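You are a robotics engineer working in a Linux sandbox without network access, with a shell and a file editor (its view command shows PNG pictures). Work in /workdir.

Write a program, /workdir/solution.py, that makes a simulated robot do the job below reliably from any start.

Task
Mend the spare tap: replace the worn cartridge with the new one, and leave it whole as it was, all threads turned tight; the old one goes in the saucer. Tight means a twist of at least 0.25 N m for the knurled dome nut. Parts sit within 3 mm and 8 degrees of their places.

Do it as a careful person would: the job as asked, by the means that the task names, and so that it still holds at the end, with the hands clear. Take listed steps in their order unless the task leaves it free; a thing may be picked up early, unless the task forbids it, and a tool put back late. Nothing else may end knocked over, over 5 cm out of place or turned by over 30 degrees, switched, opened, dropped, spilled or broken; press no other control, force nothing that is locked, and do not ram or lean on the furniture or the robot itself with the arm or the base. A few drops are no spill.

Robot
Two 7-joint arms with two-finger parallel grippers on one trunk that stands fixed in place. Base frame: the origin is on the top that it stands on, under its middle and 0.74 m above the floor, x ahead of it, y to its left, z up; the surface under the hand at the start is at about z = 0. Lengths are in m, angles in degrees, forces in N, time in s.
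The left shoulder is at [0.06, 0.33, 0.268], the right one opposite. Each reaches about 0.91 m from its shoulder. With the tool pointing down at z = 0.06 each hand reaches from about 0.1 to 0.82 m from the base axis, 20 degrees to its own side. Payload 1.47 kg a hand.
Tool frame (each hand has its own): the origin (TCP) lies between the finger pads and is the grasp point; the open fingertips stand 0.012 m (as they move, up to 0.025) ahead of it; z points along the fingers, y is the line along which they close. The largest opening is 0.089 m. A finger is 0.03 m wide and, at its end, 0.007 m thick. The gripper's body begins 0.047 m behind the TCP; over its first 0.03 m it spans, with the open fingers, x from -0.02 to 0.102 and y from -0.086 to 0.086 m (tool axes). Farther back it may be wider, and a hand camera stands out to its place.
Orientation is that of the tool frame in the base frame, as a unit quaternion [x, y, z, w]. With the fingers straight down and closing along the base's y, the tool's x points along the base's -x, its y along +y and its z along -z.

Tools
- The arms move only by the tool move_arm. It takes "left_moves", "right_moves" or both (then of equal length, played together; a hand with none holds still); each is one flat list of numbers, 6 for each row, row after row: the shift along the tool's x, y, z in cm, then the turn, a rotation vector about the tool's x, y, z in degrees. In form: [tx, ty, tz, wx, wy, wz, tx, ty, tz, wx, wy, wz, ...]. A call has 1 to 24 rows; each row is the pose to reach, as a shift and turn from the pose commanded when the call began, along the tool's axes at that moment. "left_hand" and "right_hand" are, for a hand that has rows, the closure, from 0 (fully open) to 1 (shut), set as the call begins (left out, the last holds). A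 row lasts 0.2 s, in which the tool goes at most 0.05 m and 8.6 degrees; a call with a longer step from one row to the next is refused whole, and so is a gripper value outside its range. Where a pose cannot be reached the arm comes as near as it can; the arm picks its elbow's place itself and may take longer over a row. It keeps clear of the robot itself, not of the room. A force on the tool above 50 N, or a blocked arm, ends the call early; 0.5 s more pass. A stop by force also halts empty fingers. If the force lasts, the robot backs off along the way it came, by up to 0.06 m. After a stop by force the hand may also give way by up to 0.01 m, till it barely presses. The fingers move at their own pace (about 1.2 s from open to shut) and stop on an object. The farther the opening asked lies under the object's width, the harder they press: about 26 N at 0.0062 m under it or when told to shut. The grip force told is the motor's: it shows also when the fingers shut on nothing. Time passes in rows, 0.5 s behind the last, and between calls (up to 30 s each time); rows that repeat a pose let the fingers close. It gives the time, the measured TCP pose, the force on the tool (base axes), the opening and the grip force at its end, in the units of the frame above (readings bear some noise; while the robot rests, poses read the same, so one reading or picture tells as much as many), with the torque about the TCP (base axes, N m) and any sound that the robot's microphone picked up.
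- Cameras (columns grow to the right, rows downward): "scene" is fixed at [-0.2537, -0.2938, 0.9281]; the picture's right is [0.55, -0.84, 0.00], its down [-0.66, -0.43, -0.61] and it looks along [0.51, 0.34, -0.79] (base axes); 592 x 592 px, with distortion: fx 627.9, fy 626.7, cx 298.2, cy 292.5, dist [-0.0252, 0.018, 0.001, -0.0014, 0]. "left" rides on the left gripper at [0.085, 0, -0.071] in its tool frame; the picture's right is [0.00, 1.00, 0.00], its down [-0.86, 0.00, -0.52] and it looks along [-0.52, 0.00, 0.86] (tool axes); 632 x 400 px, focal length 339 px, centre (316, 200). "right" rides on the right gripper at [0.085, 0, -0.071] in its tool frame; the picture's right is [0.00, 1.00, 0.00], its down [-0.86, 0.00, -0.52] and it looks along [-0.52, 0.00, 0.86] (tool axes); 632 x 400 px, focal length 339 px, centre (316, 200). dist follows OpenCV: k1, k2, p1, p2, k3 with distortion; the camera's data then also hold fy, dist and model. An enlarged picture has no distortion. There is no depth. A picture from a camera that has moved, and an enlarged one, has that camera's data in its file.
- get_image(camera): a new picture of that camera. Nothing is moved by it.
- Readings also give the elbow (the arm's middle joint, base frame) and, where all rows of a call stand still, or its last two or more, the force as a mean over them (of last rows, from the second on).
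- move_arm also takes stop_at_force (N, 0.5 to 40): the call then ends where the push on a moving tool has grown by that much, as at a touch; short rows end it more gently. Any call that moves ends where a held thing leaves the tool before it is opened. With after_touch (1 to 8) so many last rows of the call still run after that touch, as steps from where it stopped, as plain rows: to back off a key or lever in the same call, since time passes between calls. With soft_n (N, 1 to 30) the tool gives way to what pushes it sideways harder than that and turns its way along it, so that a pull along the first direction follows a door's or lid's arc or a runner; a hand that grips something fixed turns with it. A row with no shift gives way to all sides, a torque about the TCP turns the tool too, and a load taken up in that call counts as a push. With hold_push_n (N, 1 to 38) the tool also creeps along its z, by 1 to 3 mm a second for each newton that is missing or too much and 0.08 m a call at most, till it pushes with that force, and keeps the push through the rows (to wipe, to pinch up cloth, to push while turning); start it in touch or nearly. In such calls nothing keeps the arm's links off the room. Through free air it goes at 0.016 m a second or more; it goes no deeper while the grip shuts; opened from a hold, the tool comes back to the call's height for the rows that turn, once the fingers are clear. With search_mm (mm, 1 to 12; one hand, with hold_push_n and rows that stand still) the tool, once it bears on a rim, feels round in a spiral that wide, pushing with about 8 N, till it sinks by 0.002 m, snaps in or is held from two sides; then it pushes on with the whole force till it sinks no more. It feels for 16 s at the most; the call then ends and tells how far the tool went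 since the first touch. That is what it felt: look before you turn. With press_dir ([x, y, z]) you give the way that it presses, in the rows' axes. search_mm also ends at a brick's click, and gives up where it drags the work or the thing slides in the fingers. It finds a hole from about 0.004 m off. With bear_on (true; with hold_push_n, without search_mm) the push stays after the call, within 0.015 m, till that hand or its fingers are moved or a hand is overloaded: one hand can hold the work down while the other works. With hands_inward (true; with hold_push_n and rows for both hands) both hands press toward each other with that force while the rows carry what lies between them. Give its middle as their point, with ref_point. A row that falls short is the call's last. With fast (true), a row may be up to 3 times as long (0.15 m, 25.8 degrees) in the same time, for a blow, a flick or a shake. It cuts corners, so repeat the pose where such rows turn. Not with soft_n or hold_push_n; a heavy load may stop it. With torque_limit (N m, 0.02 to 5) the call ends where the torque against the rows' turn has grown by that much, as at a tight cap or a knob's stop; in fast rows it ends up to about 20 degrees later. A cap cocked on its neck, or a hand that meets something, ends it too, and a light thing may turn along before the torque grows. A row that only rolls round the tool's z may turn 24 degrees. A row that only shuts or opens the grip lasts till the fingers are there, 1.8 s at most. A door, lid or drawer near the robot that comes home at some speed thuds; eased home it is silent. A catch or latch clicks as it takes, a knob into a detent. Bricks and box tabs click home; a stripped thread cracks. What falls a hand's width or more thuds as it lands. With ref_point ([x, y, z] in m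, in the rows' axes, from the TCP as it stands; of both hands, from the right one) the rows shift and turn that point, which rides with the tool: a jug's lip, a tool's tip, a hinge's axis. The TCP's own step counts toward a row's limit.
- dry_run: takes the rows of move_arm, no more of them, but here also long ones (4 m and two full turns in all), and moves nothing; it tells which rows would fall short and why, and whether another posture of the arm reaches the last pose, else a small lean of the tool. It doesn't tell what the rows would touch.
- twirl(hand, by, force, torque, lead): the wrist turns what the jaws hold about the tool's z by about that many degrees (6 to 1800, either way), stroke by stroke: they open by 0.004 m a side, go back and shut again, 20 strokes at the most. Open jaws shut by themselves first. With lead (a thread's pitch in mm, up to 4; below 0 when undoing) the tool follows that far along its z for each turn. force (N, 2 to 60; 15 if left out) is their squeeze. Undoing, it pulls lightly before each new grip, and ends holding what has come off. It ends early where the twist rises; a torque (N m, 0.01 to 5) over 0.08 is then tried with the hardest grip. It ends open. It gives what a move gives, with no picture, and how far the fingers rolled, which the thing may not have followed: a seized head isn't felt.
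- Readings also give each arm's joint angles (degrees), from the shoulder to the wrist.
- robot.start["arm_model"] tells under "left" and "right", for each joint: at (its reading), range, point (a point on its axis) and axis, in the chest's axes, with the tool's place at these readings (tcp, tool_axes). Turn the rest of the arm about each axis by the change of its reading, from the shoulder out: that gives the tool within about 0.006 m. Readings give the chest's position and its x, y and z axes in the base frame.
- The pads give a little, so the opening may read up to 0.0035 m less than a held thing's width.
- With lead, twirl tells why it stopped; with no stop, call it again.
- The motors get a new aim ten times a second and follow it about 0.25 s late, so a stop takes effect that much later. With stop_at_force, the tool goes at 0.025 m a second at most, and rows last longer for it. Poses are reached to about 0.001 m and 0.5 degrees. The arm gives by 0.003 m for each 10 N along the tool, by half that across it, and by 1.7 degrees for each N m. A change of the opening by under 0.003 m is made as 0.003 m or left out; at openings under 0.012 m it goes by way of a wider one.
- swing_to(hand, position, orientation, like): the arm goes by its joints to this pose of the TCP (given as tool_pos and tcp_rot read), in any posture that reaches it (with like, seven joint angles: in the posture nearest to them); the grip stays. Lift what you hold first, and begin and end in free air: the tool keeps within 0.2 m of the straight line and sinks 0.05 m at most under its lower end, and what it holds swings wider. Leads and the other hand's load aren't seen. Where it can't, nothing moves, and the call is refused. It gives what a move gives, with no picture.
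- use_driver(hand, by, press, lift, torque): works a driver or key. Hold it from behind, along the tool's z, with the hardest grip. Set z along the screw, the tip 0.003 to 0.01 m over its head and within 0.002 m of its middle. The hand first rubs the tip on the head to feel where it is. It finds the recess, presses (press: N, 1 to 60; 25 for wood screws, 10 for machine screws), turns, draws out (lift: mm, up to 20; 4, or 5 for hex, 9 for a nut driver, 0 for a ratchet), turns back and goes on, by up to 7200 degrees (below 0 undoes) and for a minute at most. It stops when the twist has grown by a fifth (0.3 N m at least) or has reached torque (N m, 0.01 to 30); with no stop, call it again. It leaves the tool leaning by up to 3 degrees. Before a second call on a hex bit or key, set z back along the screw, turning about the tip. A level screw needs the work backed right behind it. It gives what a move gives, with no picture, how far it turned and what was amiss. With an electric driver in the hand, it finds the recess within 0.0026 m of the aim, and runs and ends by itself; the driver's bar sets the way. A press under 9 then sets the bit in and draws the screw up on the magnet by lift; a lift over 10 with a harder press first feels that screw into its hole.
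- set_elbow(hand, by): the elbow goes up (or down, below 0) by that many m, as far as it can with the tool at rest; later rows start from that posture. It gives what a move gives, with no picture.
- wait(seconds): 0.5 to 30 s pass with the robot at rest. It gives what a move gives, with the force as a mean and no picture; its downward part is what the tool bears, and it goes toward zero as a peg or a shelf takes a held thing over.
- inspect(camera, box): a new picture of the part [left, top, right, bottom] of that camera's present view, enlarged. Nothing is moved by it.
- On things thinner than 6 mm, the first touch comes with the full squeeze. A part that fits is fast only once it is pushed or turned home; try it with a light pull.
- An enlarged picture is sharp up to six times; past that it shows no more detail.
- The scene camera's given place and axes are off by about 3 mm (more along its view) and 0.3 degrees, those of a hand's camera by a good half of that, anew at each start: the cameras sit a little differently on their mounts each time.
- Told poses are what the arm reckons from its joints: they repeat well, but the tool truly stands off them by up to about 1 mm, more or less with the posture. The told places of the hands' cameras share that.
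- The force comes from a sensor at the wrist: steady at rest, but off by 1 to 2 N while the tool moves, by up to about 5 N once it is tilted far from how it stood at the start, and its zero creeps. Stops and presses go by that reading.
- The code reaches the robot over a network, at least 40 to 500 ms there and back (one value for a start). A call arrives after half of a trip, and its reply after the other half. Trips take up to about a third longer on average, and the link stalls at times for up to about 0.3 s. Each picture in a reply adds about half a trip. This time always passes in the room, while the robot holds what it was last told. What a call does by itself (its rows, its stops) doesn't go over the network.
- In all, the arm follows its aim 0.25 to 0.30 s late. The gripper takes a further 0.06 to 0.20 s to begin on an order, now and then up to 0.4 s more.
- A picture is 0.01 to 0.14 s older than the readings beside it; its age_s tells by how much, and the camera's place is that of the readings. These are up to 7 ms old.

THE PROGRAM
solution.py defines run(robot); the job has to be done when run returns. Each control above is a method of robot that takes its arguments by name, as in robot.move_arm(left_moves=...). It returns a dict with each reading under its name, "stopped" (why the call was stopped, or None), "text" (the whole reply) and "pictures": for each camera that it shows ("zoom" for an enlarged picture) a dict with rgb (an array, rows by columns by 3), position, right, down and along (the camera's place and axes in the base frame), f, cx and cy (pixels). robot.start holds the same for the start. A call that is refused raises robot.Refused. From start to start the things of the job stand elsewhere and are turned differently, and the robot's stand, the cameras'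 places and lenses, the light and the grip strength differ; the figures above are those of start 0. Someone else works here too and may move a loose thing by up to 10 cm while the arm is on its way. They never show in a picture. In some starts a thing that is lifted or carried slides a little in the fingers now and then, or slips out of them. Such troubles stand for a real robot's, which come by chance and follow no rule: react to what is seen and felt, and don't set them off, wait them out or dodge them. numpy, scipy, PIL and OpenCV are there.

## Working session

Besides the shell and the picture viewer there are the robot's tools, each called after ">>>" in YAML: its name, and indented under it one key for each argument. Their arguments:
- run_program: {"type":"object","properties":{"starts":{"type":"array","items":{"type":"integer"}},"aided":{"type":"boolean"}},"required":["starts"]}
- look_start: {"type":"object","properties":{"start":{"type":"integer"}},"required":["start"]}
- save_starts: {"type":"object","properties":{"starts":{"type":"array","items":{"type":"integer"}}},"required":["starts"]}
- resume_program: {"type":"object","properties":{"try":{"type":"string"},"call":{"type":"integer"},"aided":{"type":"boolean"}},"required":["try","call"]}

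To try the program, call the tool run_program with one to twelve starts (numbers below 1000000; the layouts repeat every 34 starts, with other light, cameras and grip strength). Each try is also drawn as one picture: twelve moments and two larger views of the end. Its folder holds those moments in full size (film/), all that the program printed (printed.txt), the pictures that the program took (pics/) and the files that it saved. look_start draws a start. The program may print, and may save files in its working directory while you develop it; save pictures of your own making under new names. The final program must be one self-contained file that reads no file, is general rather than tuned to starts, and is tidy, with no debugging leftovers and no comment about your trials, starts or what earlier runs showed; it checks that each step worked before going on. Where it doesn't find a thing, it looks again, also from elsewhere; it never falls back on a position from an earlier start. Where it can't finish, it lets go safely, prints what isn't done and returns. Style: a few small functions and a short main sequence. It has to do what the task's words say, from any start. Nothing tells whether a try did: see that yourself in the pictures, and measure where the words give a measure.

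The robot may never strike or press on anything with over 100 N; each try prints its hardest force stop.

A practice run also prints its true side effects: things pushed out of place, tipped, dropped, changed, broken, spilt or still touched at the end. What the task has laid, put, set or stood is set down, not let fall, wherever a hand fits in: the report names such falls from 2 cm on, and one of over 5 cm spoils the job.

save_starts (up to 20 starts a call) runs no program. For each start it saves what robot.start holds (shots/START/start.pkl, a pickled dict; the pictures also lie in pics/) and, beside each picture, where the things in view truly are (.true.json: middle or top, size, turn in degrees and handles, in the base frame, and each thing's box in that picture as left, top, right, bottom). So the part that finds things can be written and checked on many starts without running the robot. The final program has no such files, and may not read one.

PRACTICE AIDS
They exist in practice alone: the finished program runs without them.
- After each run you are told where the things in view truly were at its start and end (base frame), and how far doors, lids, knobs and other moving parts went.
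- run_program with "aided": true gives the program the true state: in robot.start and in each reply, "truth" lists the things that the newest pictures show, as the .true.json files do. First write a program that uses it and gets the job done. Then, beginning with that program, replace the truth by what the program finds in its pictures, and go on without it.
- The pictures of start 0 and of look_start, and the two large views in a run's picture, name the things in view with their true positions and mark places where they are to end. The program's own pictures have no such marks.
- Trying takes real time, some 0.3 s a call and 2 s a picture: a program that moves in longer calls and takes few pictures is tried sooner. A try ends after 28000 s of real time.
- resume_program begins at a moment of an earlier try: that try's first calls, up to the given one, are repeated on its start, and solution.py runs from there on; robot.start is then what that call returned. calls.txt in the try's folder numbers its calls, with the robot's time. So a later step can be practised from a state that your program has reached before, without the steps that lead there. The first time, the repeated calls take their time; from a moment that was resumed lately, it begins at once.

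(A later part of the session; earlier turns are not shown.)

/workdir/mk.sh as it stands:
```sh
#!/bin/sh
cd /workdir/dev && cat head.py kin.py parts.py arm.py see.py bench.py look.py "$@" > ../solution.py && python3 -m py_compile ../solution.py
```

```bash
cd /workdir && cat dev/kin.py dev/parts.py dev/arm.py
```

```text
def beads(radius, *points):
    """Balls (x, y, z, r) that fill a tube through the points."""
    out = []
    for a, b in zip(points, points[1:] or points):
        a, b = np.array(a, float), np.array(b, float)
        out += list(np.linspace(a, b, 1 + int(np.ceil(norm(b - a) / (0.9 * radius)))))
    return np.c_[np.array(out), np.full(len(out), radius)]


def carried(pose, balls):
    return np.c_[apply(pose, balls[:, :3]), balls[:, 3]]


def gaps(centres, radii, balls):
    """Least gap between each set of balls (n, k, 3) and the other balls."""
    between = cdist(centres.reshape(-1, 3), balls[:, :3]) - balls[:, 3]
    return (between.min(1).reshape(centres.shape[:2]) - radii).min(1)


def hand_balls(opening):
    """The gripper and its camera in the tool frame."""
    tip, y = 0.025 - 0.013 * (opening / WIDE) ** 2, opening / 2
    balls = [beads(0.038, (0, -0.02, -0.087), (0, 0.02, -0.087)), beads(0.044, (0, 0, -0.13)),
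             beads(0.02, (-0.04, 0, -0.11)), beads(0.022, (0.083, 0, -0.071), (0.05, 0, -0.11))]
    for s in (-1, 1):
        balls += [beads(0.02, (0, s * (y + 0.022), -0.052)), beads(0.015, (0, s * (y + 0.008), tip - 0.035)),
                  beads(0.007, (-0.009, s * (y + 0.003), tip - 0.007), (0.009, s * (y + 0.003), tip - 0.007))]
    return np.vstack(balls)


DOWN = turn("x", 180)
CAMERA = frame((0.085, 0, -0.071)) @ turn("y", -31)  # in the tool frame; z is its line of sight
MAST = np.vstack([beads(0.02, (0, 0, 0.11), (-0.17, 0, 0.74)), beads(0.07, (-0.13, 0, 0.82)),
                  beads(0.048, (0, 0, 0), (0, 0, 0.06)),
                  beads(0.012, (-0.1, 0.013, 0.1), (0.068, 0.013, 0.1), (0.068, -0.013, 0.1), (-0.1, -0.013, 0.1))])


class Chain:
    """One arm's kinematics and outline, for many postures at once."""

    def __init__(self, model, chest):
        self.at = np.radians(model["at"])
        self.low, self.high = np.radians(model["range"]).T
        self.point, self.axis = np.array(model["point"]) + chest, np.array(model["axis"])
        self.axis /= norm(self.axis, axis=1, keepdims=True)
        self.tool = frame(np.array(model["tcp"]) + chest, Rot.from_matrix(np.array(model["tool_axes"]).T).as_matrix())
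        shoulder, top, elbow, wrist = self.point[1:5]
        side = self.axis[[1, 3, 5]] * self.axis[0, 2]
        upper = (top - shoulder) / norm(top - shoulder)
        fore = self.axis[4] * np.sign(self.axis[4] @ (wrist - elbow))
        housing, neck, root = shoulder + 0.085 * side[0], shoulder + 0.11 * upper, wrist - 0.255 * fore
        links = [beads(0.048, shoulder, housing), beads(0.046, housing + 0.05 * upper, housing + 0.11 * upper, neck),
                 beads(0.046, neck, top - 0.08 * upper, elbow, elbow - 0.085 * side[1]),
                 beads(0.043, elbow - 0.085 * side[1], root - 0.07 * side[1], root),
                 beads(0.04, root, wrist - 0.12 * fore, wrist - 0.06 * side[2], wrist),
                 beads(0.04, wrist, *apply(self.tool, [(0, 0, -0.247), (0, 0, -0.17)]))]
        self.balls = np.vstack(links)
        self.link = np.repeat(range(6), [len(balls) for balls in links])
        self.column = beads(0.052, shoulder * (1, 1, 0), shoulder - (0, 0, 0.05))

    def frames(self, q):
        """How each link has moved, (n, 7, 4, 4)."""
        step = np.tile(np.eye(4), (len(q), 7, 1, 1))
        turns = Rot.from_rotvec(((q - self.at)[..., None] * self.axis).reshape(-1, 3))
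        step[..., :3, :3] = turns.as_matrix().reshape(-1, 7, 3, 3)
        step[..., :3, 3] = self.point - np.einsum("nkij,kj->nki", step[..., :3, :3], self.point)
        for k in range(1, 7):
            step[:, k] = step[:, k - 1] @ step[:, k]
        return step

    def poses(self, q):
        return self.frames(q)[:, 6] @ self.tool

    def solve(self, goals, q, steps=30):
        """Postures near the seeds q for the goal poses, and which of them got there."""
        for _ in range(steps):
            f = self.frames(q)
            now = f[:, 6] @ self.tool
            spin = Rot.from_matrix(goals[..., :3, :3] @ now[:, :3, :3].transpose(0, 2, 1)).as_rotvec()
            error = np.c_[goals[..., :3, 3] - now[:, :3, 3], 0.2 * spin]
            axes = np.einsum("nkij,kj->nki", f[..., :3, :3], self.axis)
            points = np.einsum("nkij,kj->nki", f[..., :3, :3], self.point) + f[..., :3, 3]
            jac = np.concatenate([np.cross(axes, now[:, None, :3, 3] - points), 0.2 * axes], 2)
            dq = (jac @ np.linalg.solve(jac.transpose(0, 2, 1) @ jac + 2e-4 * np.eye(6), error[..., None]))[..., 0]
            q = np.clip(q + dq / np.maximum(1, abs(dq).max(1, keepdims=True) / 0.5), self.low, self.high)
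        return q, norm(error, axis=1) < 0.001

    def slack(self, q):
        """Degrees left to the nearest joint limit."""
        return np.degrees(np.minimum(q - self.low, self.high - q).min(-1))

    def outline(self, q, hand):
        """Centres (n, k, 3), radii and link numbers of the balls of the arm and of `hand`."""
        balls = np.vstack([self.balls, carried(self.tool, hand)])
        link = np.r_[self.link, np.full(len(hand), 6)]
        f = self.frames(q)[:, link]
        return np.einsum("nkij,kj->nki", f[..., :3, :3], balls[:, :3]) + f[..., :3, 3], balls[:, 3], link


# ---------------------------------------------------------------- the parts
# A part's frame lies under its axis; x points along the lever, the spout or the lug.

@dataclass
class Part:
    balls: np.ndarray  # its bulk
    edges: np.ndarray  # its looks
    clarity: float  # how well its edges agree with a good picture of it
    colour: str  # at its middle
    middle: float  # the height of its middle
    rests: list  # the ways it can lie on a flat top
    seat: np.ndarray = None  # its place in the tap's frame
    width: float = 0  # between the jaws
    grips: list = ()  # poses of the tool on it as it stands upright
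    draw: float = 0  # how far it has to rise from its seat to come free
    holds: dict = None  # for each width, the places where it can be held as it lies: z runs along it, y from jaw to jaw
    topple: float = 0  # the tilt from which it surely falls back upright

    def foot(self, pose):
        """The point under its middle, as high as its lowest point."""
        return np.r_[apply(pose, (0, 0, self.middle))[:2], apply(pose, self.edges[:, 0])[:, 2].min()]

    def set_on(self, point, attitude):
        return frame(point - self.foot(attitude)) @ attitude


def mesh(profile, sides=24, pose=np.eye(4)):
    """Short pieces of the edges of a shape turned from (radius, height): middle, run and the two faces' normals."""
    angles = (np.arange(sides) + 0.5) * 2 * np.pi / sides
    v = apply(pose, [[(radius * np.cos(a), radius * np.sin(a), z) for a in angles] for radius, z in profile])
    w = np.roll(v, -1, 1)
    n = np.cross(w[1:] - v[:-1], v[1:] - w[:-1])
    n /= norm(n, axis=2, keepdims=True)
    edges = np.vstack([np.stack([v, w, np.vstack([0 * n[:1], n]), np.vstack([n, 0 * n[:1]])], 2),
                       np.stack([v[:-1], v[1:], n, np.roll(n, 1, 1)], 2)]).reshape(-1, 4, 3)
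    return np.array([(a + (b - a) * (k + 0.5) / count, (b - a) / count, one, other) for a, b, one, other in edges
                     for count in [int(np.ceil(norm(b - a) / 0.007))] for k in range(count)])


def block(pose, size):
    return mesh([(0.707, 0), (0.707, 1), (0, 1)], 4, pose @ np.diag([*size, 1]))


def grip_at(height, yaw, lean=0):
    """The tool's pose on a part, leaning about the middle of the pads' ends."""
    return up(height - 0.015) @ turn("z", yaw) @ DOWN @ turn("y", lean) @ up(-0.017 if lean else -0.015)


def on_lever(yaws):
    """Holds on the handle's lever, near the hub and near its end."""
    return [LEVER @ up(along) @ turn("z", yaw) for along in (0.022, 0.055) for yaw in yaws]


UPRIGHT = np.eye(4)
DOTS = np.array([(0, 0.0034, 0.027), (0, -0.0034, 0.027)])  # the handle's red and blue dot
PITCH = 0.0015  # of the nut's thread
STEM_TOP, HUB_TOP = 0.162, 0.171  # the heights of the cartridge and the handle when they are home
LUG = (0.0195, 0.021)  # radius and height of its middle
LEVER = frame((0.021, 0, 0.024)) @ turn("y", 79)  # z runs along it
TAP = Part(
    balls=np.vstack([beads(0.026, (0, 0, 0.05), (0, 0, 0.105)), beads(0.014, (0.04, 0, 0.078), (0.175, 0, 0.125)),
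                     beads(0.026, (-0.05, 0.02, 0.022), (0.05, 0.02, 0.022),
                           (0.05, -0.02, 0.022), (-0.05, -0.02, 0.022)),
                     beads(0.018, (-0.05, -0.125, 0.012), (0, -0.04, 0.012), (0.05, -0.125, 0.012))]),
    edges=np.vstack([block(UPRIGHT, (0.184, 0.088, 0.003)), block(up(0.043), (0.14, 0.088, 0.002)),
                     mesh([(0.029, 0.046), (0.029, 0.048), (0, 0.048)]),
                     mesh([(0.021, 0.144), (0.021, 0.167), (0, 0.171)])]),
    clarity=0.6, colour="teal", middle=0.045, rests=spun(UPRIGHT, 10)[:18])
SAUCER = Part(
    balls=np.array([(*apply(pose, (0.061, 0, 0.017)), 0.006) for pose in spun(UPRIGHT, 9)]),
    edges=mesh([(0.055, 0), (0.064, 0.023), (0.061, 0.023)], 48),
    clarity=0.75, colour="red", middle=0.01, rests=[UPRIGHT])
HANDLE = Part(
    balls=np.vstack([beads(0.022, (0, 0, 0.012)), beads(0.011, (0.025, 0, 0.025), (0.085, 0, 0.036))]),
    edges=np.vstack([mesh([(0.0055, 0), (0.021, 0), (0.021, 0.021), (0.0195, 0.0235), (0, 0.027)]),
                     block(LEVER, (0.0065, 0.0155, 0.07)) * [[1], [0.5], [1], [1]]]),
    clarity=0.68, colour="pale", middle=0.013,
    rests=[pose for rest in (UPRIGHT, *(turn("y", 9) @ turn("x", roll) for roll in (100, -100)), DOWN @ turn("y", 9))
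           for pose in spun(rest, 10)],
    seat=up(0.144), width=0.042, grips=[grip_at(0.024, yaw) for yaw in (0, 180)], draw=0.018,
    holds={0.042: spun(up(0.0105), 30), 0.0155: on_lever((0, 180)), 0.0065: on_lever((90, -90))}, topple=38)
NUT = Part(
    balls=beads(0.026, (0, 0, 0.012)),
    edges=mesh([(0.022, 0), (0.0255, 0), (0.0255, 0.022), (0.024, 0.0265), (0.02, 0.029), (0.0125, 0.029)]),
    clarity=0.82, colour="dark", middle=0.014, rests=[UPRIGHT, DOWN, *spun(turn("y", 90), 15)],
    seat=up(0.114), width=0.051, grips=[grip_at(0.023, yaw) for yaw in range(0, 360, 45)], draw=0.048,
    holds={0.051: spun(up(0.011))}, topple=35)
CARTRIDGE = Part(
    balls=np.vstack([beads(0.019, (0, 0, 0.015), (0, 0, 0.03)), beads(0.008, (0, 0, 0.057))]),
    edges=np.vstack([mesh([(0, 0), (0.0172, 0), (0.0172, 0.0395), (0, 0.0395)]),
                     mesh([(0.012, 0.04), (0.012, 0.046), (0, 0.046)], 16),
                     mesh([(0.0058, 0.047), (0.0058, 0.065), (0, 0.065)], 10)]),
    clarity=0.68, colour="blue", middle=0.022, rests=[UPRIGHT, *spun(turn("y", 90), 12)],
    seat=standing(0, 0, 0.097, 90), width=0.010, draw=0.029,
    grips=[grip_at(0.073, yaw, lean) for lean in (0, 25, -25) for yaw in (0, 90, -90, 180)],
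    holds={0.0355: spun(up(0.029)), 0.0105: spun(up(0.06), 90)}, topple=24)
PARTS = {"tap": TAP, "saucer": SAUCER, "handle": HANDLE, "nut": NUT, "new cartridge": CARTRIDGE,
         "worn cartridge": replace(CARTRIDGE, clarity=0.57, colour="pale")}


# ---------------------------------------------------------------- the arms

class Arm:
    """One arm: finds clear postures and ways, and runs them."""

    def __init__(self, bench, side):
        self.bench, self.side = bench, side
        self.chain = Chain(bench.state["arm_model"][side], np.array(bench.state["chest position"]))
        self.aim = self.pose  # the pose last commanded
        self.holds = None  # the part in the jaws
        self.grip, self.width = None, None  # the tool's pose on it, and its width there
        self.rough = False  # whether that is a makeshift grip
        self.at_tap = None  # the posture in which the tap was measured
        self.refused = [np.full(7, 9.0)]  # postures that the robot would not swing to

    def __getitem__(self, reading):
        return np.array(self.bench.state[f"{self.side}_{reading}"])

    @property
    def pose(self):
        return frame(self["tool_pos"], Rot.from_quat(self["tcp_rot"]).as_matrix())

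    @property
    def q(self):
        return np.radians(self["joint angles"])

    def hand(self, opening=None):
        """Balls of the gripper and of what it holds."""
        balls = hand_balls(self["opening"] if opening is None else opening)
        return np.vstack([balls, carried(inv(self.grip), PARTS[self.holds].balls)]) if self.holds else balls

    def bulk(self, q):
        """Balls of the arm in that posture, with the berth that the other arm has to give it."""
        centres, radii, _ = self.chain.outline(q[None], self.hand())
        return np.vstack([np.c_[centres[0], radii], self.chain.column]) + (0, 0, 0, 0.014)

    def room(self, q, hand, over=None, alone=False):
        """Least gaps (2, n) to the robot itself and to the bench, but for what is to be gripped at `over`."""
        centres, radii, link = self.chain.outline(q, hand)
        near, far, free = link <= 1, link >= 4, link >= 2
        own = norm(centres[:, near, None] - centres[:, None, far], axis=3) - radii[near, None] - radii[far]
        rest = np.vstack([MAST] + [arm.bulk(PARKED if alone else arm.q) for arm in self.bench.arms if arm is not self])
        robot = [own.min((1, 2)), gaps(centres, radii, rest), gaps(centres[:, free], radii[free], self.chain.column)]
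        return np.array([np.min(robot, 0), self.bench.room(centres[:, free], radii[free], over)])

    def guesses(self, goals, like):
        """A posture for each goal pose to solve from: random ones that face it, and some like the given one."""
        least, most = [-20, -60, -70, 90, -40, 30, -170], [20, 30, 70, 165, 40, 110, 170]
        q = np.radians(RANDOM.uniform(least, most, (len(goals), 7)))
        dx, dy, _ = ((goals @ up(-0.25))[:, :3, 3] - self.chain.point[1]).T
        q[:, 0] += np.arctan2(dy, dx) * self.chain.axis[0, 2] - q[:, 2]
        q[::4, :6] = like[:6]
        return q

    def postures(self, goals, opening, rise=RISE, seeds=20, like=None, alone=False):
        """For each goal pose, the best hover posture from which the hand can come down on it, and its cost."""
        goals = np.repeat(goals, seeds, 0)
        low, good = self.chain.solve(goals, self.guesses(goals, self.q if like is None else like))
        middle = self.chain.solve(goals @ up(-rise / 2), low, 10)[0]
        high, reached = self.chain.solve(goals @ up(-rise), middle, 10)
        over = goals[0, :3, 3] if rise else None
        gap = np.min([self.room(q, hand_balls(opening), over, alone) for q in (low, middle, high)], 0)
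        slack = self.chain.slack(np.array([low, high])).min(0)
        elbow = self.chain.frames(low)[:, 2, 2] @ np.r_[self.chain.point[3], 1]
        cost = ((np.maximum(0, 0.04 - gap) / 0.012) ** 2).sum(0) + np.maximum(0, 2 - slack / 10) ** 2  # cramped
        cost += 8 * (0.57 - elbow) + 30 * (1 + goals[:, 2, 2]) + abs(high[:, [2, 4]]).sum(1)  # low, leaning or twisted
        cost += norm(high - low, axis=1) + 0.2 * norm(high - self.q, axis=1)  # far to go
        cost += 15 * np.exp(-(cdist(high, self.refused) / 0.6) ** 2).sum(1)
        if like is not None:
            cost += norm((high - like)[:, :6], axis=1)
        good &= reached & (gap[0] > 0.002) & (gap[1] > 0.002 - 0.002 * min(self.bench.tries, 6)) & (slack > 3)
        good &= (high[:, 5] > 0) & (abs(high[:, [2, 4]]) < 1.7).all(1)
        cost[~good] = np.inf
        best = cost.reshape(-1, seeds).argmin(1) + np.arange(0, len(goals), seeds)
        return high[best], cost[best]

    def route(self, goal):
        """Postures on a clear way to the goal posture: by choice a roomy way, and a low one with a part in hand."""
        for margin, height in ((0.03, 0.07 if self.holds else 0.25), (0.018, 0.18)):
            way = self.way_through(self.waypoints(goal, height), margin)
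            if way is not None:
                return way
        raise Blocked(f"the {self.side} arm finds no clear way")

    def waypoints(self, goal, height):
        """The present posture, the goal posture, and others scattered between and above them."""
        ends, count = np.array([self.q, goal]), 500
        above = [self.chain.solve(up(rise) @ self.chain.poses(ends), ends, 15)[0]
                 for rise in (0.05, 0.1, 0.16, 0.24, 0.32)]
        between = ends[0] + RANDOM.uniform(-0.2, 1.2, (count, 2)).clip(0, 1).repeat([6, 1], 1) * (ends[1] - ends[0])
        between[::2, 6] = RANDOM.uniform(-2.8, 2.8, count // 2)
        poses = self.chain.poses(between)
        poses[:, :2, 3] += RANDOM.normal(0, 0.12, (count, 2))
        poses[:, 2, 3] = 0.09 + RANDOM.exponential(height, count)
        others = np.vstack([*above, self.chain.solve(poses, between + RANDOM.normal(0, 0.1, (count, 7)), 12)[0]])
        return np.vstack([ends, others[self.chain.slack(others) > 3]])

    def way_through(self, nodes, margin):
        """The shortest clear way from the first posture to the second by way of the others, or None."""
        hand, ends = self.hand(), nodes[:2]
        lean = min(0.65, -self.chain.poses(ends)[:, 2, 2].max() - 0.15) if self.holds else -0.35

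        def margins(q):
            """The gaps to the robot, to the bench, and to the height below which something may have been put."""
            rows = self.chain.poses(q)[:, 2]
            height = (rows[:, :3] @ hand[:, :3].T + rows[:, 3:] - hand[:, 3]).min(1)
            return np.vstack([self.room(q, hand), height + 0.035 - CARRY])

        def clear(q):
            need = np.minimum(margin, (at_ends + 0.02 * cdist(q, ends)).min(-1))
            return (margins(q) > need).all(0) & (-self.chain.poses(q)[:, 2, 2] > lean)

        at_ends = margins(ends)[:, None] - 0.003
        nodes, weights = np.vstack([ends, nodes[2:][clear(nodes[2:])]]), (1, 1.5, 1, 1, 0.7, 0.7, 0.4)
        length, track, tried = cdist(nodes * weights, nodes * weights), self.chain.poses(nodes)[:, :3, 3], set()
        cost = (length + 4 * cdist(track, track) + 0.3) * (track[:, 2, None] + track[:, 2] if self.holds else 0.4)
        for _ in range(150):
            before, way = dijkstra(cost, indices=1, return_predecessors=True)[1], [0]
            while before[way[-1]] >= 0:
                way.append(before[way[-1]])
            if way == [0]:
                break
            legs = set(zip(way, way[1:])) - tried
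            for a, b in legs:
                line = np.linspace(nodes[a], nodes[b], 3 + int(abs(nodes[a] - nodes[b]).max() / 0.04))
                barred = line[~clear(line)]
                if len(barred):
                    off = norm((nodes - barred[len(barred) // 2]) * weights, axis=1)
                    cost += 0.4 * np.exp((length - off - off[:, None]) / 0.07)  # shun every leg that passes near there
                    cost[a, b] = cost[b, a] = np.inf
                else:
                    tried.add((a, b))
            if legs <= tried:
                return nodes[way[1:]]
        return None

    def swing(self, q, pose=None):
        """Go to the posture by the joints, in legs short enough to be taken as planned, and gently with a part."""
        line = self.chain.poses(np.linspace(self.q, q, 11))
        track = line[:, :3, 3]
        bulge = norm(track - np.linspace(track[0], track[-1], 11), axis=1).max()
        dip = track[[0, -1], 2].min() - track[:, 2].min()
        if bulge > 0.12 or dip > 0.03 or self.holds and norm(track[-1] - track[0]) > 0.09:
            self.swing((self.q + q) / 2)
            return self.swing(q, pose)
        pose = line[-1] if pose is None else pose
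        self.refused.append(q)
        reply = self.bench.call("swing_to", hand=self.side, position=pose[:3, 3].tolist(), like=np.degrees(q).tolist(),
                                orientation=Rot.from_matrix(pose[:3, :3]).as_quat().tolist())
        self.refused.pop()
        self.aim = self.pose if reply["stopped"] else pose
        if reply["stopped"]:
            raise Trouble(f"the {self.side} arm was stopped on its way")

    def travel(self, q, pose=None):
        for via in self.route(q)[:-1]:
            self.swing(via)
        self.swing(q, pose)

    def approach(self, goals, opening, above=None, rise=RISE):
        """Hover at the goal pose that is best to reach (`above` it, or back by `rise`), and return its number."""
        like = self.at_tap if goals[0][2, 3] > 0.11 and rise else None
        for seeds in (20, 80):
            hovers, costs = self.postures(goals, opening, rise, seeds, like)
            for k in cheapest(costs, 3):
                pose = goals[k] @ up(-rise) if above is None else above @ goals[k]
                with suppress(Blocked):
                    self.travel(self.chain.solve(pose, hovers[[k]])[0][0], pose)
                    if self.reaches(goals[k]):
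                        return k
        raise Blocked(f"the {self.side} arm cannot get there")

    def reaches(self, goal):
        shift, spin = step_between(self.aim, goal)
        reply = self.bench.call("dry_run", **{f"{self.side}_moves": np.r_[100 * shift, spin].tolist()})
        return "short" not in reply["text"]

    def rows(self, rows, **options):
        reply = self.bench.call("move_arm", **{f"{self.side}_moves": np.ravel(rows).tolist()}, **options)
        last = frame(np.array(rows[-1][:3]) / 100, Rot.from_rotvec(rows[-1][3:], degrees=True).as_matrix())
        self.aim = self.pose if reply["stopped"] or "hold_push_n" in options else self.aim @ last
        return reply

    def move(self, goal, step=0.02, **options):
        """Go straight to the pose, `step` a row."""
        while True:
            shift, spin = step_between(self.aim, goal)
            count = int(np.ceil(max(norm(shift) / step, norm(spin) / 8, 1)))
            reply = self.rows([np.r_[100 * shift, spin] * k / count for k in range(1, min(count, 24) + 1)], **options)
            if count <= 24 or reply["stopped"]:
                return reply

    def settle(self, goal):
        """Go to the pose in free air, and take up what error is left."""
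        self.move(goal)
        if norm(self.pose[:3, 3] - goal[:3, 3]) > 0.0008:
            self.aim = self.pose
            self.move(goal)

    def roll(self, degrees, sink=0.0, step=24, **options):
        count = int(np.ceil(abs(degrees) / step)) or 1
        return self.rows(np.linspace(0, [0, 0, 100 * sink, 0, 0, degrees], count + 1)[1:], **options)

    def jaws(self, opening):
        self.rows([[0.0] * 6], **{f"{self.side}_hand": float(np.clip(1 - opening / WIDE, 0, 1))})

    def rolled(self, q, degrees):
        """The posture with the hand rolled about its z by the last joint alone."""
        sense = np.sign(self.chain.axis[6] @ self.chain.tool[:3, 2])
        return q + sense * np.multiply.outer(np.radians(degrees), np.eye(7)[6])

    def free_roll(self, opening):
        """The ends of a clear roll of up to 240 degrees about the wrist's middle, from where the hand stands."""
        turns = np.arange(-350, 351, 5)
        q = self.rolled(self.q, turns)
        hand = np.vstack([carried(up(-rise), hand_balls(opening)) for rise in (0, 0.035, 0.07)])
        gap = self.room(q, hand, self.pose[:3, 3])
        barred = (gap < np.minimum([[0.008], [0.015]], gap[:, turns == 0] - 0.002)).any(0)
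        barred |= abs(q[:, 6]) > np.radians(165)
        low, high = turns[barred & (turns < 0)].max() + 5, turns[barred & (turns > 0)].min() - 5
        half = min(120, (high - low) / 2)
        middle = np.clip(turns[abs(q[:, 6]).argmin()], low + half, high - half)
        return middle - half, middle + half
```

```bash
cd /workdir && cat dev/see.py dev/bench.py dev/look.py
```

```text
# ---------------------------------------------------------------- seeing

class Picture:
    """A picture with its camera, and its colours as logs of their ratio to the bench top's."""

    def __init__(self, data, mount, bare=None, wood=None):
        self.told = frame(data["position"], np.c_[data["right"], data["down"], data["along"]])
        self.pose = self.told @ mount
        self.lens = np.array([[data["f"], 0, data["cx"]], [0, data.get("fy", data["f"]), data["cy"]], [0, 0, 1]])
        rgb = cv2.GaussianBlur(np.asarray(data["rgb"], np.float32), (0, 0), 0.9)
        if "dist" in data:
            rgb = cv2.undistort(rgb, self.lens, np.array(data["dist"]))
        self.size = np.array(rgb.shape[1::-1])
        self.wood = wood
        if bare is not None:
            colours = self.sample(rgb, bare)
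            colours = colours[colours[:, 2] < 0.88 * colours[:, 0]]
            self.wood = np.median(colours, 0) if len(colours) > 30 or wood is None else wood
        r, g, b = np.log((rgb + 3) / (self.wood + 3)).transpose(2, 0, 1)
        red, blue, light = r - g, b - g, (r + g + b) / 3
        warm, violet = (blue - red < 0.15) & (light > -1), blue + 0.5 * red
        self.masks = {"red": red > 0.3, "dark": (light < -0.45) & (blue - red > 0.12) | (light < -1.1),
                      "blue": (violet > 0.38) & (red < -0.05), "teal": (violet < 0.38) & (blue > 0.3) & (red < -0.22)}
        self.masks["pale"] = ~np.any(list(self.masks.values()), 0)
        self.masks.update(warm=warm, wood=warm & (abs(red + 0.5 * blue) < 0.065))
        self.redness, self.slopes = r - b, np.gradient(np.log(rgb + 6), axis=(0, 1))

    def project(self, points, pose=None):
        local = apply(inv(self.pose if pose is None else pose), points) @ self.lens.T
        return local[..., :2] / np.maximum(local[..., 2:], 1e-3)

    def onto(self, pixel, height):
        """Where the pixel's ray meets the level plane at that height."""
        ray = self.pose[:3, :3] @ inv(self.lens) @ np.r_[pixel, 1]
        return self.pose[:3, 3] + ray * (height - self.pose[2, 3]) / min(ray[2], -1e-3)

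    def scale(self, point):
        """Pixels to the metre there."""
        return self.lens[0, 0] / max(apply(inv(self.pose), point)[2], 0.05)

    def sample(self, image, points):
        """The image's values at the points; zero for those out of view."""
        pixels = self.project(points).round().astype(int).clip(-1, self.size) + 1
        return np.pad(image, [(1, 1), (1, 1), (0, 0)][:image.ndim])[pixels[..., 1], pixels[..., 0]]

    def near_colour(self, colour, points, reach):
        off = ndimage.distance_transform_edt(~self.masks[colour]) / self.scale(points.mean(0))
        return self.sample(off < reach, points)

    def shows(self, points):
        return (abs(self.project(points) - self.size / 2) < self.size / 2 - 1).all(-1)

    def blobs(self, mask):
        """The pixels (column, row) of each patch of the mask."""
        patches = ndimage.value_indices(ndimage.label(mask)[0], ignore_value=0).values()
        return [np.c_[columns, rows] for rows, columns in patches if len(rows) > 8]

    def edge_map(self, blur, point):
        """For each pixel a vector: its length (up to 1) tells how clear an edge is there, half its angle its way."""
        dy, dx = self.slopes
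        terms = np.dstack([(dy * dy - dx * dx).sum(2), (-2 * dx * dy).sum(2), (dx * dx + dy * dy).sum(2)])
        terms = cv2.GaussianBlur(terms, (0, 0), np.clip(blur * self.scale(point), 0.8, 12))
        return terms[..., :2] / (terms[..., 2:] + 4 * np.median(terms[..., 2]) + 1e-6)


def visible(edges, pose, eye):
    """The pieces of a shape's creases and outline that face the eye."""
    facing = np.einsum("nkj,nj->kn", edges[:, 2:], apply(inv(pose), eye) - edges[:, 0]) > 0
    return edges[(facing[0] != facing[1]) | facing[0] & (np.einsum("nj,nj->n", edges[:, 2], edges[:, 3]) < 0.7)]


def agreement(maps, part, pose, moves):
    """How well the part's edges fit the views' edge maps, from -1 to 1, after each small move (shift and turn)."""
    scores, length, middle = 0, 0, apply(pose, (0, 0, part.middle))
    for view, edge_map in maps:
        edges = visible(part.edges, pose, view.pose[:3, 3])
        points = apply(pose, edges[:, 0])
        ahead = points + edges[:, 1] @ pose[:3, :3].T
        run = (view.project(ahead) - view.project(points)) @ (1, 1j) / view.scale(middle)
        wanted = abs(run) * np.exp(2j * np.angle(run))
        axes = np.eye(3)[:, None] + 0 * points
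        terms = np.vstack([[points - view.pose[:3, 3]], axes, np.cross(axes, points - middle)])
        terms = terms @ view.pose[:3, :3] @ view.lens.T
        u, v, w = np.insert(moves, 0, 1, 1).astype(np.float32) @ terms.transpose(2, 0, 1).astype(np.float32, order="C")
        seen = cv2.remap(edge_map, u / w, v / w, cv2.INTER_LINEAR)
        scores += seen.reshape(len(moves), -1) @ wanted.astype(np.complex64).view(np.float32)
        length += abs(run).sum()
    return scores / length


def refine(maps, part, pose, spread):
    """Improve the pose by trying small moves and narrowing in on the best ones."""
    spread = np.diag(spread)
    for _ in range(12):
        moves = RANDOM.normal(size=(200, 6)) @ spread
        best = moves[np.argsort(-agreement(maps, part, pose, moves))[:20]]
        move, middle = best.mean(0), apply(pose, (0, 0, part.middle))
        pose = frame(middle + move[:3], Rot.from_rotvec(move[3:]).as_matrix()) @ frame(-middle) @ pose
        spread = np.linalg.qr(np.vstack([0.7 * spread, 0.17 * (best - 0.6 * move)]), "r")
    return pose


def rating(maps, part, pose):
    """About 1 for a good match: the agreement of the edges, lowered where the colour within them is wrong."""
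    inside = apply(pose, 0.7 * part.edges[:, 0] + (0, 0, 0.3 * part.middle))
    right = np.concatenate([view.sample(view.masks[part.colour], inside[view.shows(inside)]) for view, _ in maps])
    share = right.sum() / (len(right) + 1)
    return agreement(maps, part, pose, np.zeros((1, 6)))[0] / part.clarity * min(1, 2.5 * share)


def locate(views, name, points, attitudes, level=True):
    """Ratings and poses, best first, of the part set on the points in the attitudes; `level` keeps its tilt."""
    part, found, picks = PARTS[name], [], []
    reach = 0.7 * np.median(norm(part.edges[:, 0, :2], axis=1))
    points = points[np.any([view.near_colour(part.colour, points + (0, 0, part.middle), reach) for view in views], 0)]
    if not len(points):
        return [(0, None)]
    rough, fine = ([(view, view.edge_map(blur, points.mean(0))) for view in views] for blur in (0.0013, 0.0004))
    tiles = np.unique((points[:, :2] - points[:, :2].min(0)) // 0.1, axis=0, return_inverse=True)[1].ravel()
    for tile in (points[tiles == k] for k in range(tiles.max() + 1)):
        moves = np.c_[tile - tile.mean(0), 0 * tile]
        for attitude in attitudes:
            pose = part.set_on(tile.mean(0), attitude)
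            scores = agreement(rough, part, pose, moves)
            found.append((scores.max(), frame(moves[scores.argmax(), :3]) @ pose))
    for _, pose in sorted(found, key=lambda pair: -pair[0]):
        unlike = (pose[:3, 2] @ other[:3, 2] < 0.85 or norm(pose[:3, 3] - other[:3, 3]) > 0.015 for other in picks)
        if len(picks) < 8 and all(unlike):
            picks.append(pose)
    spread = np.array([0.002, 0.002, 0, 0, 0, 0.06] if level else [0.002, 0.002, 0.003, 0.15, 0.15, 0.06])
    picks = [refine(fine, part, refine(rough, part, pose, spread), spread / 3) for pose in picks]
    return sorted(((rating(fine, part, pose), pose) for pose in picks), key=lambda pair: -pair[0])


def patch(point, half, heights=(0,)):
    """Points in a square round the point, raised by each of the heights."""
    steps = np.arange(-half, half + 0.001, 0.003 if half < 0.1 else 0.004)
    return point + np.stack(np.meshgrid(steps, steps, heights), -1).reshape(-1, 3)


def find_dots(view, height):
    """The handle's pose by its red and blue dots, which lie at that height, and their pixels."""
    span = int(0.006 * view.scale(view.onto(view.size / 2, height))) | 1
    disc, dots = cv2.getStructuringElement(cv2.MORPH_ELLIPSE, (span, span)), []
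    for sign in (1, -1):
        peaks = cv2.morphologyEx(sign * view.redness, cv2.MORPH_TOPHAT, disc)
        dots.append([])
        for pixels in view.blobs(peaks > 0.2):
            weights = peaks[pixels[:, 1], pixels[:, 0]]
            pixels = pixels[weights > 0.5 * np.percentile(weights, 90)]
            point = view.onto(pixels.mean(0), height)
            if 0.0022 < 4 * np.sqrt(np.linalg.eigvalsh(np.cov(pixels.T, bias=True))[1]) / view.scale(point) < 0.0052:
                dots[-1].append((weights.mean(), pixels.mean(0), point))
    pairs = [(min(red[0], blue[0]), red, blue) for red in dots[0] for blue in dots[1]
             if abs(norm(red[2] - blue[2]) - 2 * DOTS[0, 1]) < 0.0012]
    if not pairs:
        return None, None
    _, red, blue = max(pairs, key=lambda pair: pair[0])
    (x, y, _), (dx, dy, _) = (red[2] + blue[2]) / 2, red[2] - blue[2]
    return standing(x, y, height - DOTS[0, 2], np.degrees(np.arctan2(-dx, dy))), np.array([red[1], blue[1]])


def find_lug(views, pose):
    """The pose of an upright cartridge turned so that its x points along the lug, if a view shows that."""
    yaws, found = np.arange(-180, 180, 2), []
    ring = apply(pose, LUG[0] * np.c_[np.cos(np.radians(yaws)), np.sin(np.radians(yaws)), 0 * yaws] + (0, 0, LUG[1]))
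    for view in views:
        scale = view.scale(pose[:3, 3])
        for pixels in view.blobs(view.masks["red"]):
            off, area = norm(view.project(ring) - pixels.mean(0), axis=1) / scale, len(pixels) / scale ** 2
            if off.min() < 0.004 and 3e-6 < area < 1e-4:
                found.append((area, yaws[off.argmin()]))
    return pose @ turn("z", max(found)[1]) if found else None


# ---------------------------------------------------------------- the bench

CELL = 0.01
CELLS = np.stack(np.meshgrid(np.arange(-0.3, 0.7, CELL), np.arange(-0.7, 0.8, CELL), [0.0], indexing="ij"), -1)[:, :, 0]
AREA = patch(np.array([0.2, 0.05, 0]), 0.55)
AREA = AREA[abs(AREA[:, 0] - 0.2) < 0.3]  # where the things of the job may stand


def at_cells(grid, points):
    """The map's values under the points."""
    index = np.rint((points[..., :2] - CELLS[0, 0, :2]) / CELL).astype(int).clip(0, np.array(grid.shape) - 1)
    return grid[index[..., 0], index[..., 1]]


def distance_to(cells):
    return ndimage.distance_transform_edt(~cells) * CELL


class Bench:
    """The link to the robot, and what is known of the things round it."""

    def __init__(self, robot):
        self.robot, self.state = robot, dict(robot.start)
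        self.arms = [Arm(self, side) for side in ("right", "left")]
        self.began = time.process_time()
        self.tries = 0  # how often the present step has failed
        self.main = None  # the arm that works at the tap
        self.places = {}  # the pose of each part that is not in a hand
        self.lost = {}  # for each part that has to be looked for, the point where it was last
        self.wanted = None  # the part that a hand is reaching for
        self.lug_seen = False  # whether it is known which way the new cartridge faces
        self.mounts = {camera: np.eye(4) for camera in ("scene", "left", "right")}  # corrections to the cameras' poses
        self.woods = {}  # the bench top's colour in each camera
        self.bare = np.zeros(CELLS.shape[:2], bool)  # where the top was seen bare
        self.low = self.bare.copy()  # where the top or the floor was seen
        self.open = np.zeros(CELLS.shape[:2])  # distance to anything that may be tall

    def call(self, control, **arguments):
        try:
            reply = getattr(self.robot, control)(**arguments)
        except self.robot.Refused as refusal:
            raise Blocked(f"{control} was refused: {refusal}")
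        self.state.update(reply)
        return reply

    def out_of_time(self):
        return self.state["time_s"] + time.process_time() - self.began > PATIENCE

    def picture(self, camera):
        data = self.call("get_image", camera=camera)["pictures"][camera]
        ahead = (abs(CELLS[..., 0] - 0.17) < 0.12) & (abs(CELLS[..., 1]) < 0.3)
        view = Picture(data, self.mounts[camera], CELLS[self.bare | ahead], self.woods.get(camera))
        self.woods[camera] = view.wood
        return view

    def map_from(self, view):
        for seen, colour in ((self.bare, "wood"), (self.low, "warm")):
            seen |= view.sample(ndimage.binary_opening(view.masks[colour], np.ones((5, 5))), CELLS)
        self.chart()

    def zoom(self, camera, view, point, radius):
        """An enlarged picture of the surroundings of a point in the camera's present view."""
        half = np.clip(radius * view.scale(point), 33, view.size.min() / 2 - 1)
        middle = np.clip(view.project(point), half, view.size - half - 1)
        box = np.r_[middle - half, middle + half].round().astype(int).tolist()
        data = self.call("inspect", camera=camera, box=box)["pictures"]["zoom"]
        return Picture(data, self.mounts[camera], wood=view.wood)

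    def lose(self, name):
        """Note that the part has to be looked for; returns the trouble that this makes for the present step."""
        self.lost[name] = PARTS[name].foot(self.places.pop(name))
        return Trouble(f"the {name} is not where it should be")

    def things(self, without=None):
        balls = [carried(place, PARTS[name].balls) for name, place in self.places.items() if name != without]
        return np.vstack([(9, 9, 9, 0), *balls])

    def beside(self, balls):
        """How far each cell of the map lies from the balls, seen from above."""
        return (cdist(CELLS[..., :2].reshape(-1, 2), balls[:, :2]) - balls[:, 3]).min(1).reshape(self.bare.shape)

    def chart(self):
        """Whatever hides a wide patch of the top, and is not known, may be tall."""
        columns = [arm.chain.column for arm in self.arms]
        known = self.beside(np.vstack([self.things(), MAST[MAST[:, 2] < 0.12], *columns])) < 0.04
        self.open = distance_to(ndimage.binary_opening(~(self.low | known), np.ones((5, 5))))

    def room(self, centres, radii, over=None):
        """Least gap from each set of balls to the bench and what stands on it."""
        things, x, z = self.things(), centres[..., 0], centres[..., 2]
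        tall = [at_cells(self.open, centres), at_cells(self.open, centres - z[..., None] * (SLANT, 0, 0)), z - TALL]
        free = [np.max(tall, 0), x + 0.26, 0.58 - x, z]
        if over is not None:
            free[-1] = z + (radii < 0.02)
            things = self.things(self.wanted)
            things = things[(norm(things[:, :2] - over[:2], axis=1) > 0.035) | (over[2] < 0.11)]
        return np.minimum((np.min(free, 0) - radii).min(1), gaps(centres, radii, things))

    def in_saucer(self, points, margin=0.0):
        saucer = self.places.get("saucer")
        return saucer is not None and norm(points[..., :2] - saucer[:2, 3], axis=-1) < 0.06 + margin

    def floor(self, points):
        """The height of the bench top, the tap's bracket or the saucer under the points."""
        on_bracket = (abs(apply(inv(self.places["tap"]), points)[..., :2]) < (0.07, 0.044)).all(-1)
        return 0.045 * on_bracket + 0.004 * self.in_saucer(points)

    def resting(self, points):
        """Those of the points, set on the floor, where a part may have come to rest."""
        points = np.c_[points[:, :2], self.floor(points)]
        free = gaps(points[:, None] + (0, 0, 0.02), 0, self.things()) > 0
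        return points[free & (at_cells(distance_to(self.low), points) < 0.06)]

    def has_room(self, name, place):
        """Whether all of the part would there be over the bare top, clear of all else."""
        balls = carried(place, PARTS[name].balls)
        others = np.vstack([self.things(), MAST] + [arm.chain.column for arm in self.arms])
        return at_cells(self.open, balls).min() > 0.04 and gaps(balls[None, :, :3], balls[:, 3], others)[0] > 0.02

    def free_spots(self, arms):
        """Points of the bare top with room round them that the arms reach with ease, and their merit, best first."""
        edge = distance_to(ndimage.binary_opening(~self.bare, np.ones((2, 2))))
        clear = np.minimum(self.beside(np.vstack([self.things(), MAST])), self.open)
        merit = np.minimum(edge, 0.08) + np.minimum(clear, 0.12) - 0.2 * norm(CELLS - self.places["tap"][:3, 3], axis=2)
        merit += 0.3 * np.minimum(CELLS[..., 0], 0.15)
        for arm in arms:
            merit -= 0.5 * np.maximum(0, abs(norm(CELLS - arm.chain.column[0, :3], axis=2) - 0.42) - 0.15)
        merit[(edge < 0.04) | (clear < 0.06)] = -9
        while merit.max() > -9:
            spot = CELLS[np.unravel_index(merit.argmax(), merit.shape)]
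            yield spot, merit.max()
            merit[norm(CELLS - spot, axis=2) < 0.06] = -9


# ---------------------------------------------------------------- looking round

LOOKOUTS = np.array([(0.2, 0.18), (0.27, 0.42), (0.12, 0.12)])  # for the left camera; the right one mirrors them


def seat_of(bench, name):
    return bench.places["tap"] @ PARTS[name].seat


def set_tap(bench, handle):
    bench.places["tap"] = handle @ inv(HANDLE.seat)
    for name in ("handle", "nut", "worn cartridge"):
        bench.places[name] = seat_of(bench, name)


def best_arm(bench, cost):
    """The arm that does a thing most easily, the one at the tap by choice; the other one is parked."""
    arm, other = sorted(bench.arms, key=lambda arm: min(cost(arm), 200) + 10 * (arm is not bench.main))
    if norm(other.pose[:3, 3] - other.chain.poses(PARKED[None])[0, :3, 3]) > 0.02:
        other.travel(PARKED)
    return arm


def measure(bench, camera, view, name, place):
    """The part's pose by an enlarged picture, if the view shows it about there and lying the same way."""
    part = PARTS[name]
    for half in (0.012, 0.12):
        rough = locate([view], name, patch(part.foot(place), half), [place])[0][1]
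        if rough is None:
            continue
        close = bench.zoom(camera, view, apply(rough, (0, 0, part.middle)), abs(part.edges[:, 0, :2]).max() + 0.025)
        score, pose = locate([close], name, patch(part.foot(rough), 0.006), [rough])[0]
        if score < (0.62 if abs(place[2, 2]) > 0.99 else 0.48):
            continue
        if name == "handle" or abs(pose[2, 2]) < 0.99:
            return pose
        pose = frame(pose[:3, 3], place[:3, :3])
        if name != "new cartridge":
            return pose
        lug = find_lug([close], pose)
        return lug if lug is not None else pose if norm(pose[:2, 3] - place[:2, 3]) < 0.005 else None
    return None


def spot_tap(bench, views):
    """The tap's pose, where its bracket and the dots on its handle agree."""
    for _, pose in locate(list(views.values()), "tap", AREA, TAP.rests)[:3]:
        for camera in views if pose is not None else ():
            dots = apply(pose @ HANDLE.seat, DOTS).mean(0)
            handle = find_dots(bench.zoom(camera, views[camera], dots, 0.03), dots[2])[0]
            if handle is None:
                continue
            if norm(handle[:2, 3] - pose[:2, 3]) < 0.02 and abs(handle[:3, 0] @ pose[:3, 0]) > 0.94:
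                return handle @ inv(HANDLE.seat)
    return None


def spot_loose(views, name):
    """The pose of an upright part, where the views agree on it or one hand's camera shows it clearly."""
    for group, least in ((list(views.values()), 0.45), ([views["left"]], 0.7), ([views["right"]], 0.7)):
        score, pose = locate(group, name, AREA, [UPRIGHT])[0]
        if score > least:
            return pose
    return None


def survey(bench):
    """Map the bench and find the tap, the saucer and the new cartridge, from further places if need be."""
    wanted = ("tap", "saucer", "new cartridge")
    for x, y in LOOKOUTS + RANDOM.uniform(0, 0.1 * bool(bench.tries), LOOKOUTS.shape):
        for arm in sorted(bench.arms, key=lambda arm: abs(arm.pose[1, 3])):
            arm.jaws(0.015)
            eye = standing(x, y if arm.side == "left" else -y, 0.52, 180) @ DOWN
            with suppress(Trouble):
                arm.approach([eye @ inv(CAMERA)], 0.015, rise=0)
        views = {camera: bench.picture(camera) for camera in ("left", "right", "scene")}
        for view in views.values():
            bench.map_from(view)
        for name in set(wanted) - set(bench.places):
            pose = spot_tap(bench, views) if name == "tap" else spot_loose(views, name)
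            if pose is not None:
                bench.places[name] = pose
        if len(bench.places) == len(wanted):
            set_tap(bench, seat_of(bench, "handle"))
            return bench.chart()
    raise Trouble("not found: " + ", ".join(set(wanted) - set(bench.places)))


def calibrate(arm):
    """Look at the handle's dots with the wrist rolled several ways, to learn the camera's mount and the tap's pose."""
    bench, handle = arm.bench, arm.bench.places["handle"]
    arm.jaws(0.065)
    bench.wanted = "handle"
    arm.approach([handle @ grip for grip in HANDLE.grips], 0.065)
    arm.at_tap, hover, sights = arm.q, arm.aim, []
    for roll in (*np.linspace(*arm.free_roll(0.065), 3), None):
        if roll is None:
            arm.swing(arm.at_tap, hover)
            arm.move(up(-0.055) @ hover, stop_at_force=8)
        else:
            arm.swing(arm.rolled(arm.at_tap, roll), hover @ turn("z", roll))
        close = bench.zoom(arm.side, bench.picture(arm.side), apply(handle, DOTS).mean(0), 0.015)
        pixels = find_dots(close, apply(handle, DOTS)[0, 2])[1]
        if pixels is not None:
            sights.append((close, pixels))
    arm.move(hover)
    if len(sights) < 2:
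        raise Trouble("the handle's dots were not seen")

    def poses(v):
        return frame(v[:3], Rot.from_rotvec(v[3:6]).as_matrix()), handle @ standing(*v[6:])

    def errors(v):
        mount, place = poses(v)
        off = [(view.project(apply(place, DOTS), view.told @ mount) - pixels) / view.scale(place[:3, 3])
               for view, pixels in sights]
        return np.r_[np.ravel(off) / 0.0001, v / [0.002, 0.002, 0.002, 0.003, 0.003, 0.003, 1, 1, 0.0007, 99]]

    bench.mounts[arm.side], handle = poses(least_squares(errors, np.zeros(10), x_scale="jac").x)
    set_tap(bench, handle)


def look_round(bench, point, distance, radius=None):
    """Views of a point from three sides, enlarged to that radius if one is given."""
    sides = [[standing(*point, yaw + off) @ DOWN @ turn("y", -lean) @ up(-distance - back) @ inv(CAMERA)
              for off in (-35, 0, 35) for lean, back in ((31, 0), (31, 0.1), (15, 0.05))] for yaw in (60, 180, 300)]
    arm = best_arm(bench, lambda arm: sum(min(arm.postures(goals, WIDE, 0, 6, alone=True)[1].min(), 25)
                                          for goals in sides))
    arm.jaws(WIDE)
    views = []
    for goals in sides:
        with suppress(Blocked):
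            arm.approach(goals, WIDE, rise=0)
            view = bench.picture(arm.side)
            views.append(bench.zoom(arm.side, view, point, radius) if radius else view)
    return views


def likely_points(bench, name):
    """Where a lost part may be: where it was last, then wherever something looks like it from afar."""
    last, tap = bench.lost[name], bench.places["tap"][:3, 3]
    if last[2] > 0.08 and norm(last[:2] - tap[:2]) < 0.11:
        yield tap + (0, 0, 0.14)
    yield last * (1, 1, 0)
    for middle in (last * (1, 1, 0), tap + (0, 0.25, 0), tap - (0, 0.25, 0)):
        views = look_round(bench, np.r_[np.clip(middle[0], 0.12, 0.3), middle[1:]], 0.5) + [bench.picture("scene")]
        points = bench.resting(patch(middle, 0.3))
        seen = []
        for score, pose in locate(views, name, points, PARTS[name].rests):
            if score > 0.3 and len(seen) < 3 and all(norm(pose[:3, 3] - other) > 0.05 for other in seen):
                seen.append(pose[:3, 3])
                yield PARTS[name].foot(pose)
        yield tap + (0, 0, 0.14)


def examine(bench, name, point):
    """The part's pose if it lies near the point, on the bench or on top of the tap, and how sure that is."""
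    part, tap = PARTS[name], bench.places["tap"][:3, 3]
    if point[2] > 0.1 and part.seat is not None:
        views = look_round(bench, point, 0.25, 0.06 + 0.03 * (name == "handle"))
        attitudes = [UPRIGHT, DOWN]
        for tilt in range(15, 50 if name == "handle" else 180, 15):
            attitudes += spun(turn("y", tilt), int(16 / np.sin(np.radians(tilt))))
        if name == "handle":
            attitudes = [pose @ turn("z", yaw) for pose in attitudes[::2] for yaw in range(0, 360, 12)]
        points = patch(tap, 0.021, part.seat[2, 3] + np.arange(-0.004, 0.045, 0.007))
    else:
        views = look_round(bench, point * (1, 1, 0) + (0, 0, 0.02), 0.31, 0.09)
        points, attitudes = bench.resting(patch(point, 0.065)), part.rests
    score, pose = locate(views, name, points, attitudes, level=False)[0] if len(views) > 1 else (0, None)
    by_leaflet = pose is not None and at_cells(bench.open, pose[:3, 3]) < 0.035  # its drawings look much like the parts
    if score < (0.78 if by_leaflet else 0.65):
        return 0, None
    if tilt_of(pose) > 8:
        pose = up(max(0, bench.floor(part.foot(pose)) - part.foot(pose)[2])) @ pose
        return score, pose if name == "handle" else pose @ turn("z", np.degrees(np.arctan2(pose[2, 1], pose[2, 0])))
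    floor = bench.floor(pose[:3, 3])
    pose = standing(*pose[:2, 3], floor if pose[2, 3] < floor + 0.008 else pose[2, 3], yaw_of(pose))
    if name not in ("handle", "saucer") and norm(pose[:3, 3] - seat_of(bench, name)[:3, 3]) < 0.007:
        return score, seat_of(bench, name)
    if name != "new cartridge":
        return score, pose
    keyed = find_lug(views, pose)
    bench.lug_seen = keyed is not None
    return score, keyed if bench.lug_seen else pose


def search(bench, name):
    """Find a lost part: take a clear sight of it at once, a doubtful one only if more places show none better."""
    best = 0, None
    for count, point in enumerate(likely_points(bench, name)):
        best = max(best, examine(bench, name, point), key=lambda found: found[0])
        if best[0] > 0.83 or best[0] and count >= 3:
            break
    if best[1] is None:
        raise Trouble(f"the {name} is nowhere to be seen")
    bench.places[name] = best[1]
    del bench.lost[name]


def confirm(arm, name):
    """See where the part is from where the hand stands; if it does not show from there, go and look for it."""
    bench = arm.bench
    seen = measure(bench, arm.side, bench.picture(arm.side), name, bench.places[name])
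    if seen is None:
        bench.lose(name)
        return search(bench, name)
    bench.places[name] = seen
```

```bash
cd /workdir && cp -r dev/v4 /tmp/v4chk 2>/dev/null; mkdir -p dev/v5 && cp dev/{head,kin,parts,arm,see,bench,look,job}.py dev/v5/ && ./mk.sh job.py && wc -l solution.py && grep -nE "truth|open\(|imwrite|pickle|np\.load|TODO|debug|start [0-9]" solution.py; python3 -m pyflakes solution.py 2>/dev/null; awk 'length>120' solution.py | wc -l; grep -n "print" solution.py; md5sum solution.py
```

```text
1472 solution.py
0
1458:            print(f"Trying to {title(step)}: {trouble}.")
1472:    print(f"Not done: {', '.join(map(title, steps))}." if steps else "The tap is mended.")
7d92176008431b1f09c5780f9157ff98  solution.py
```

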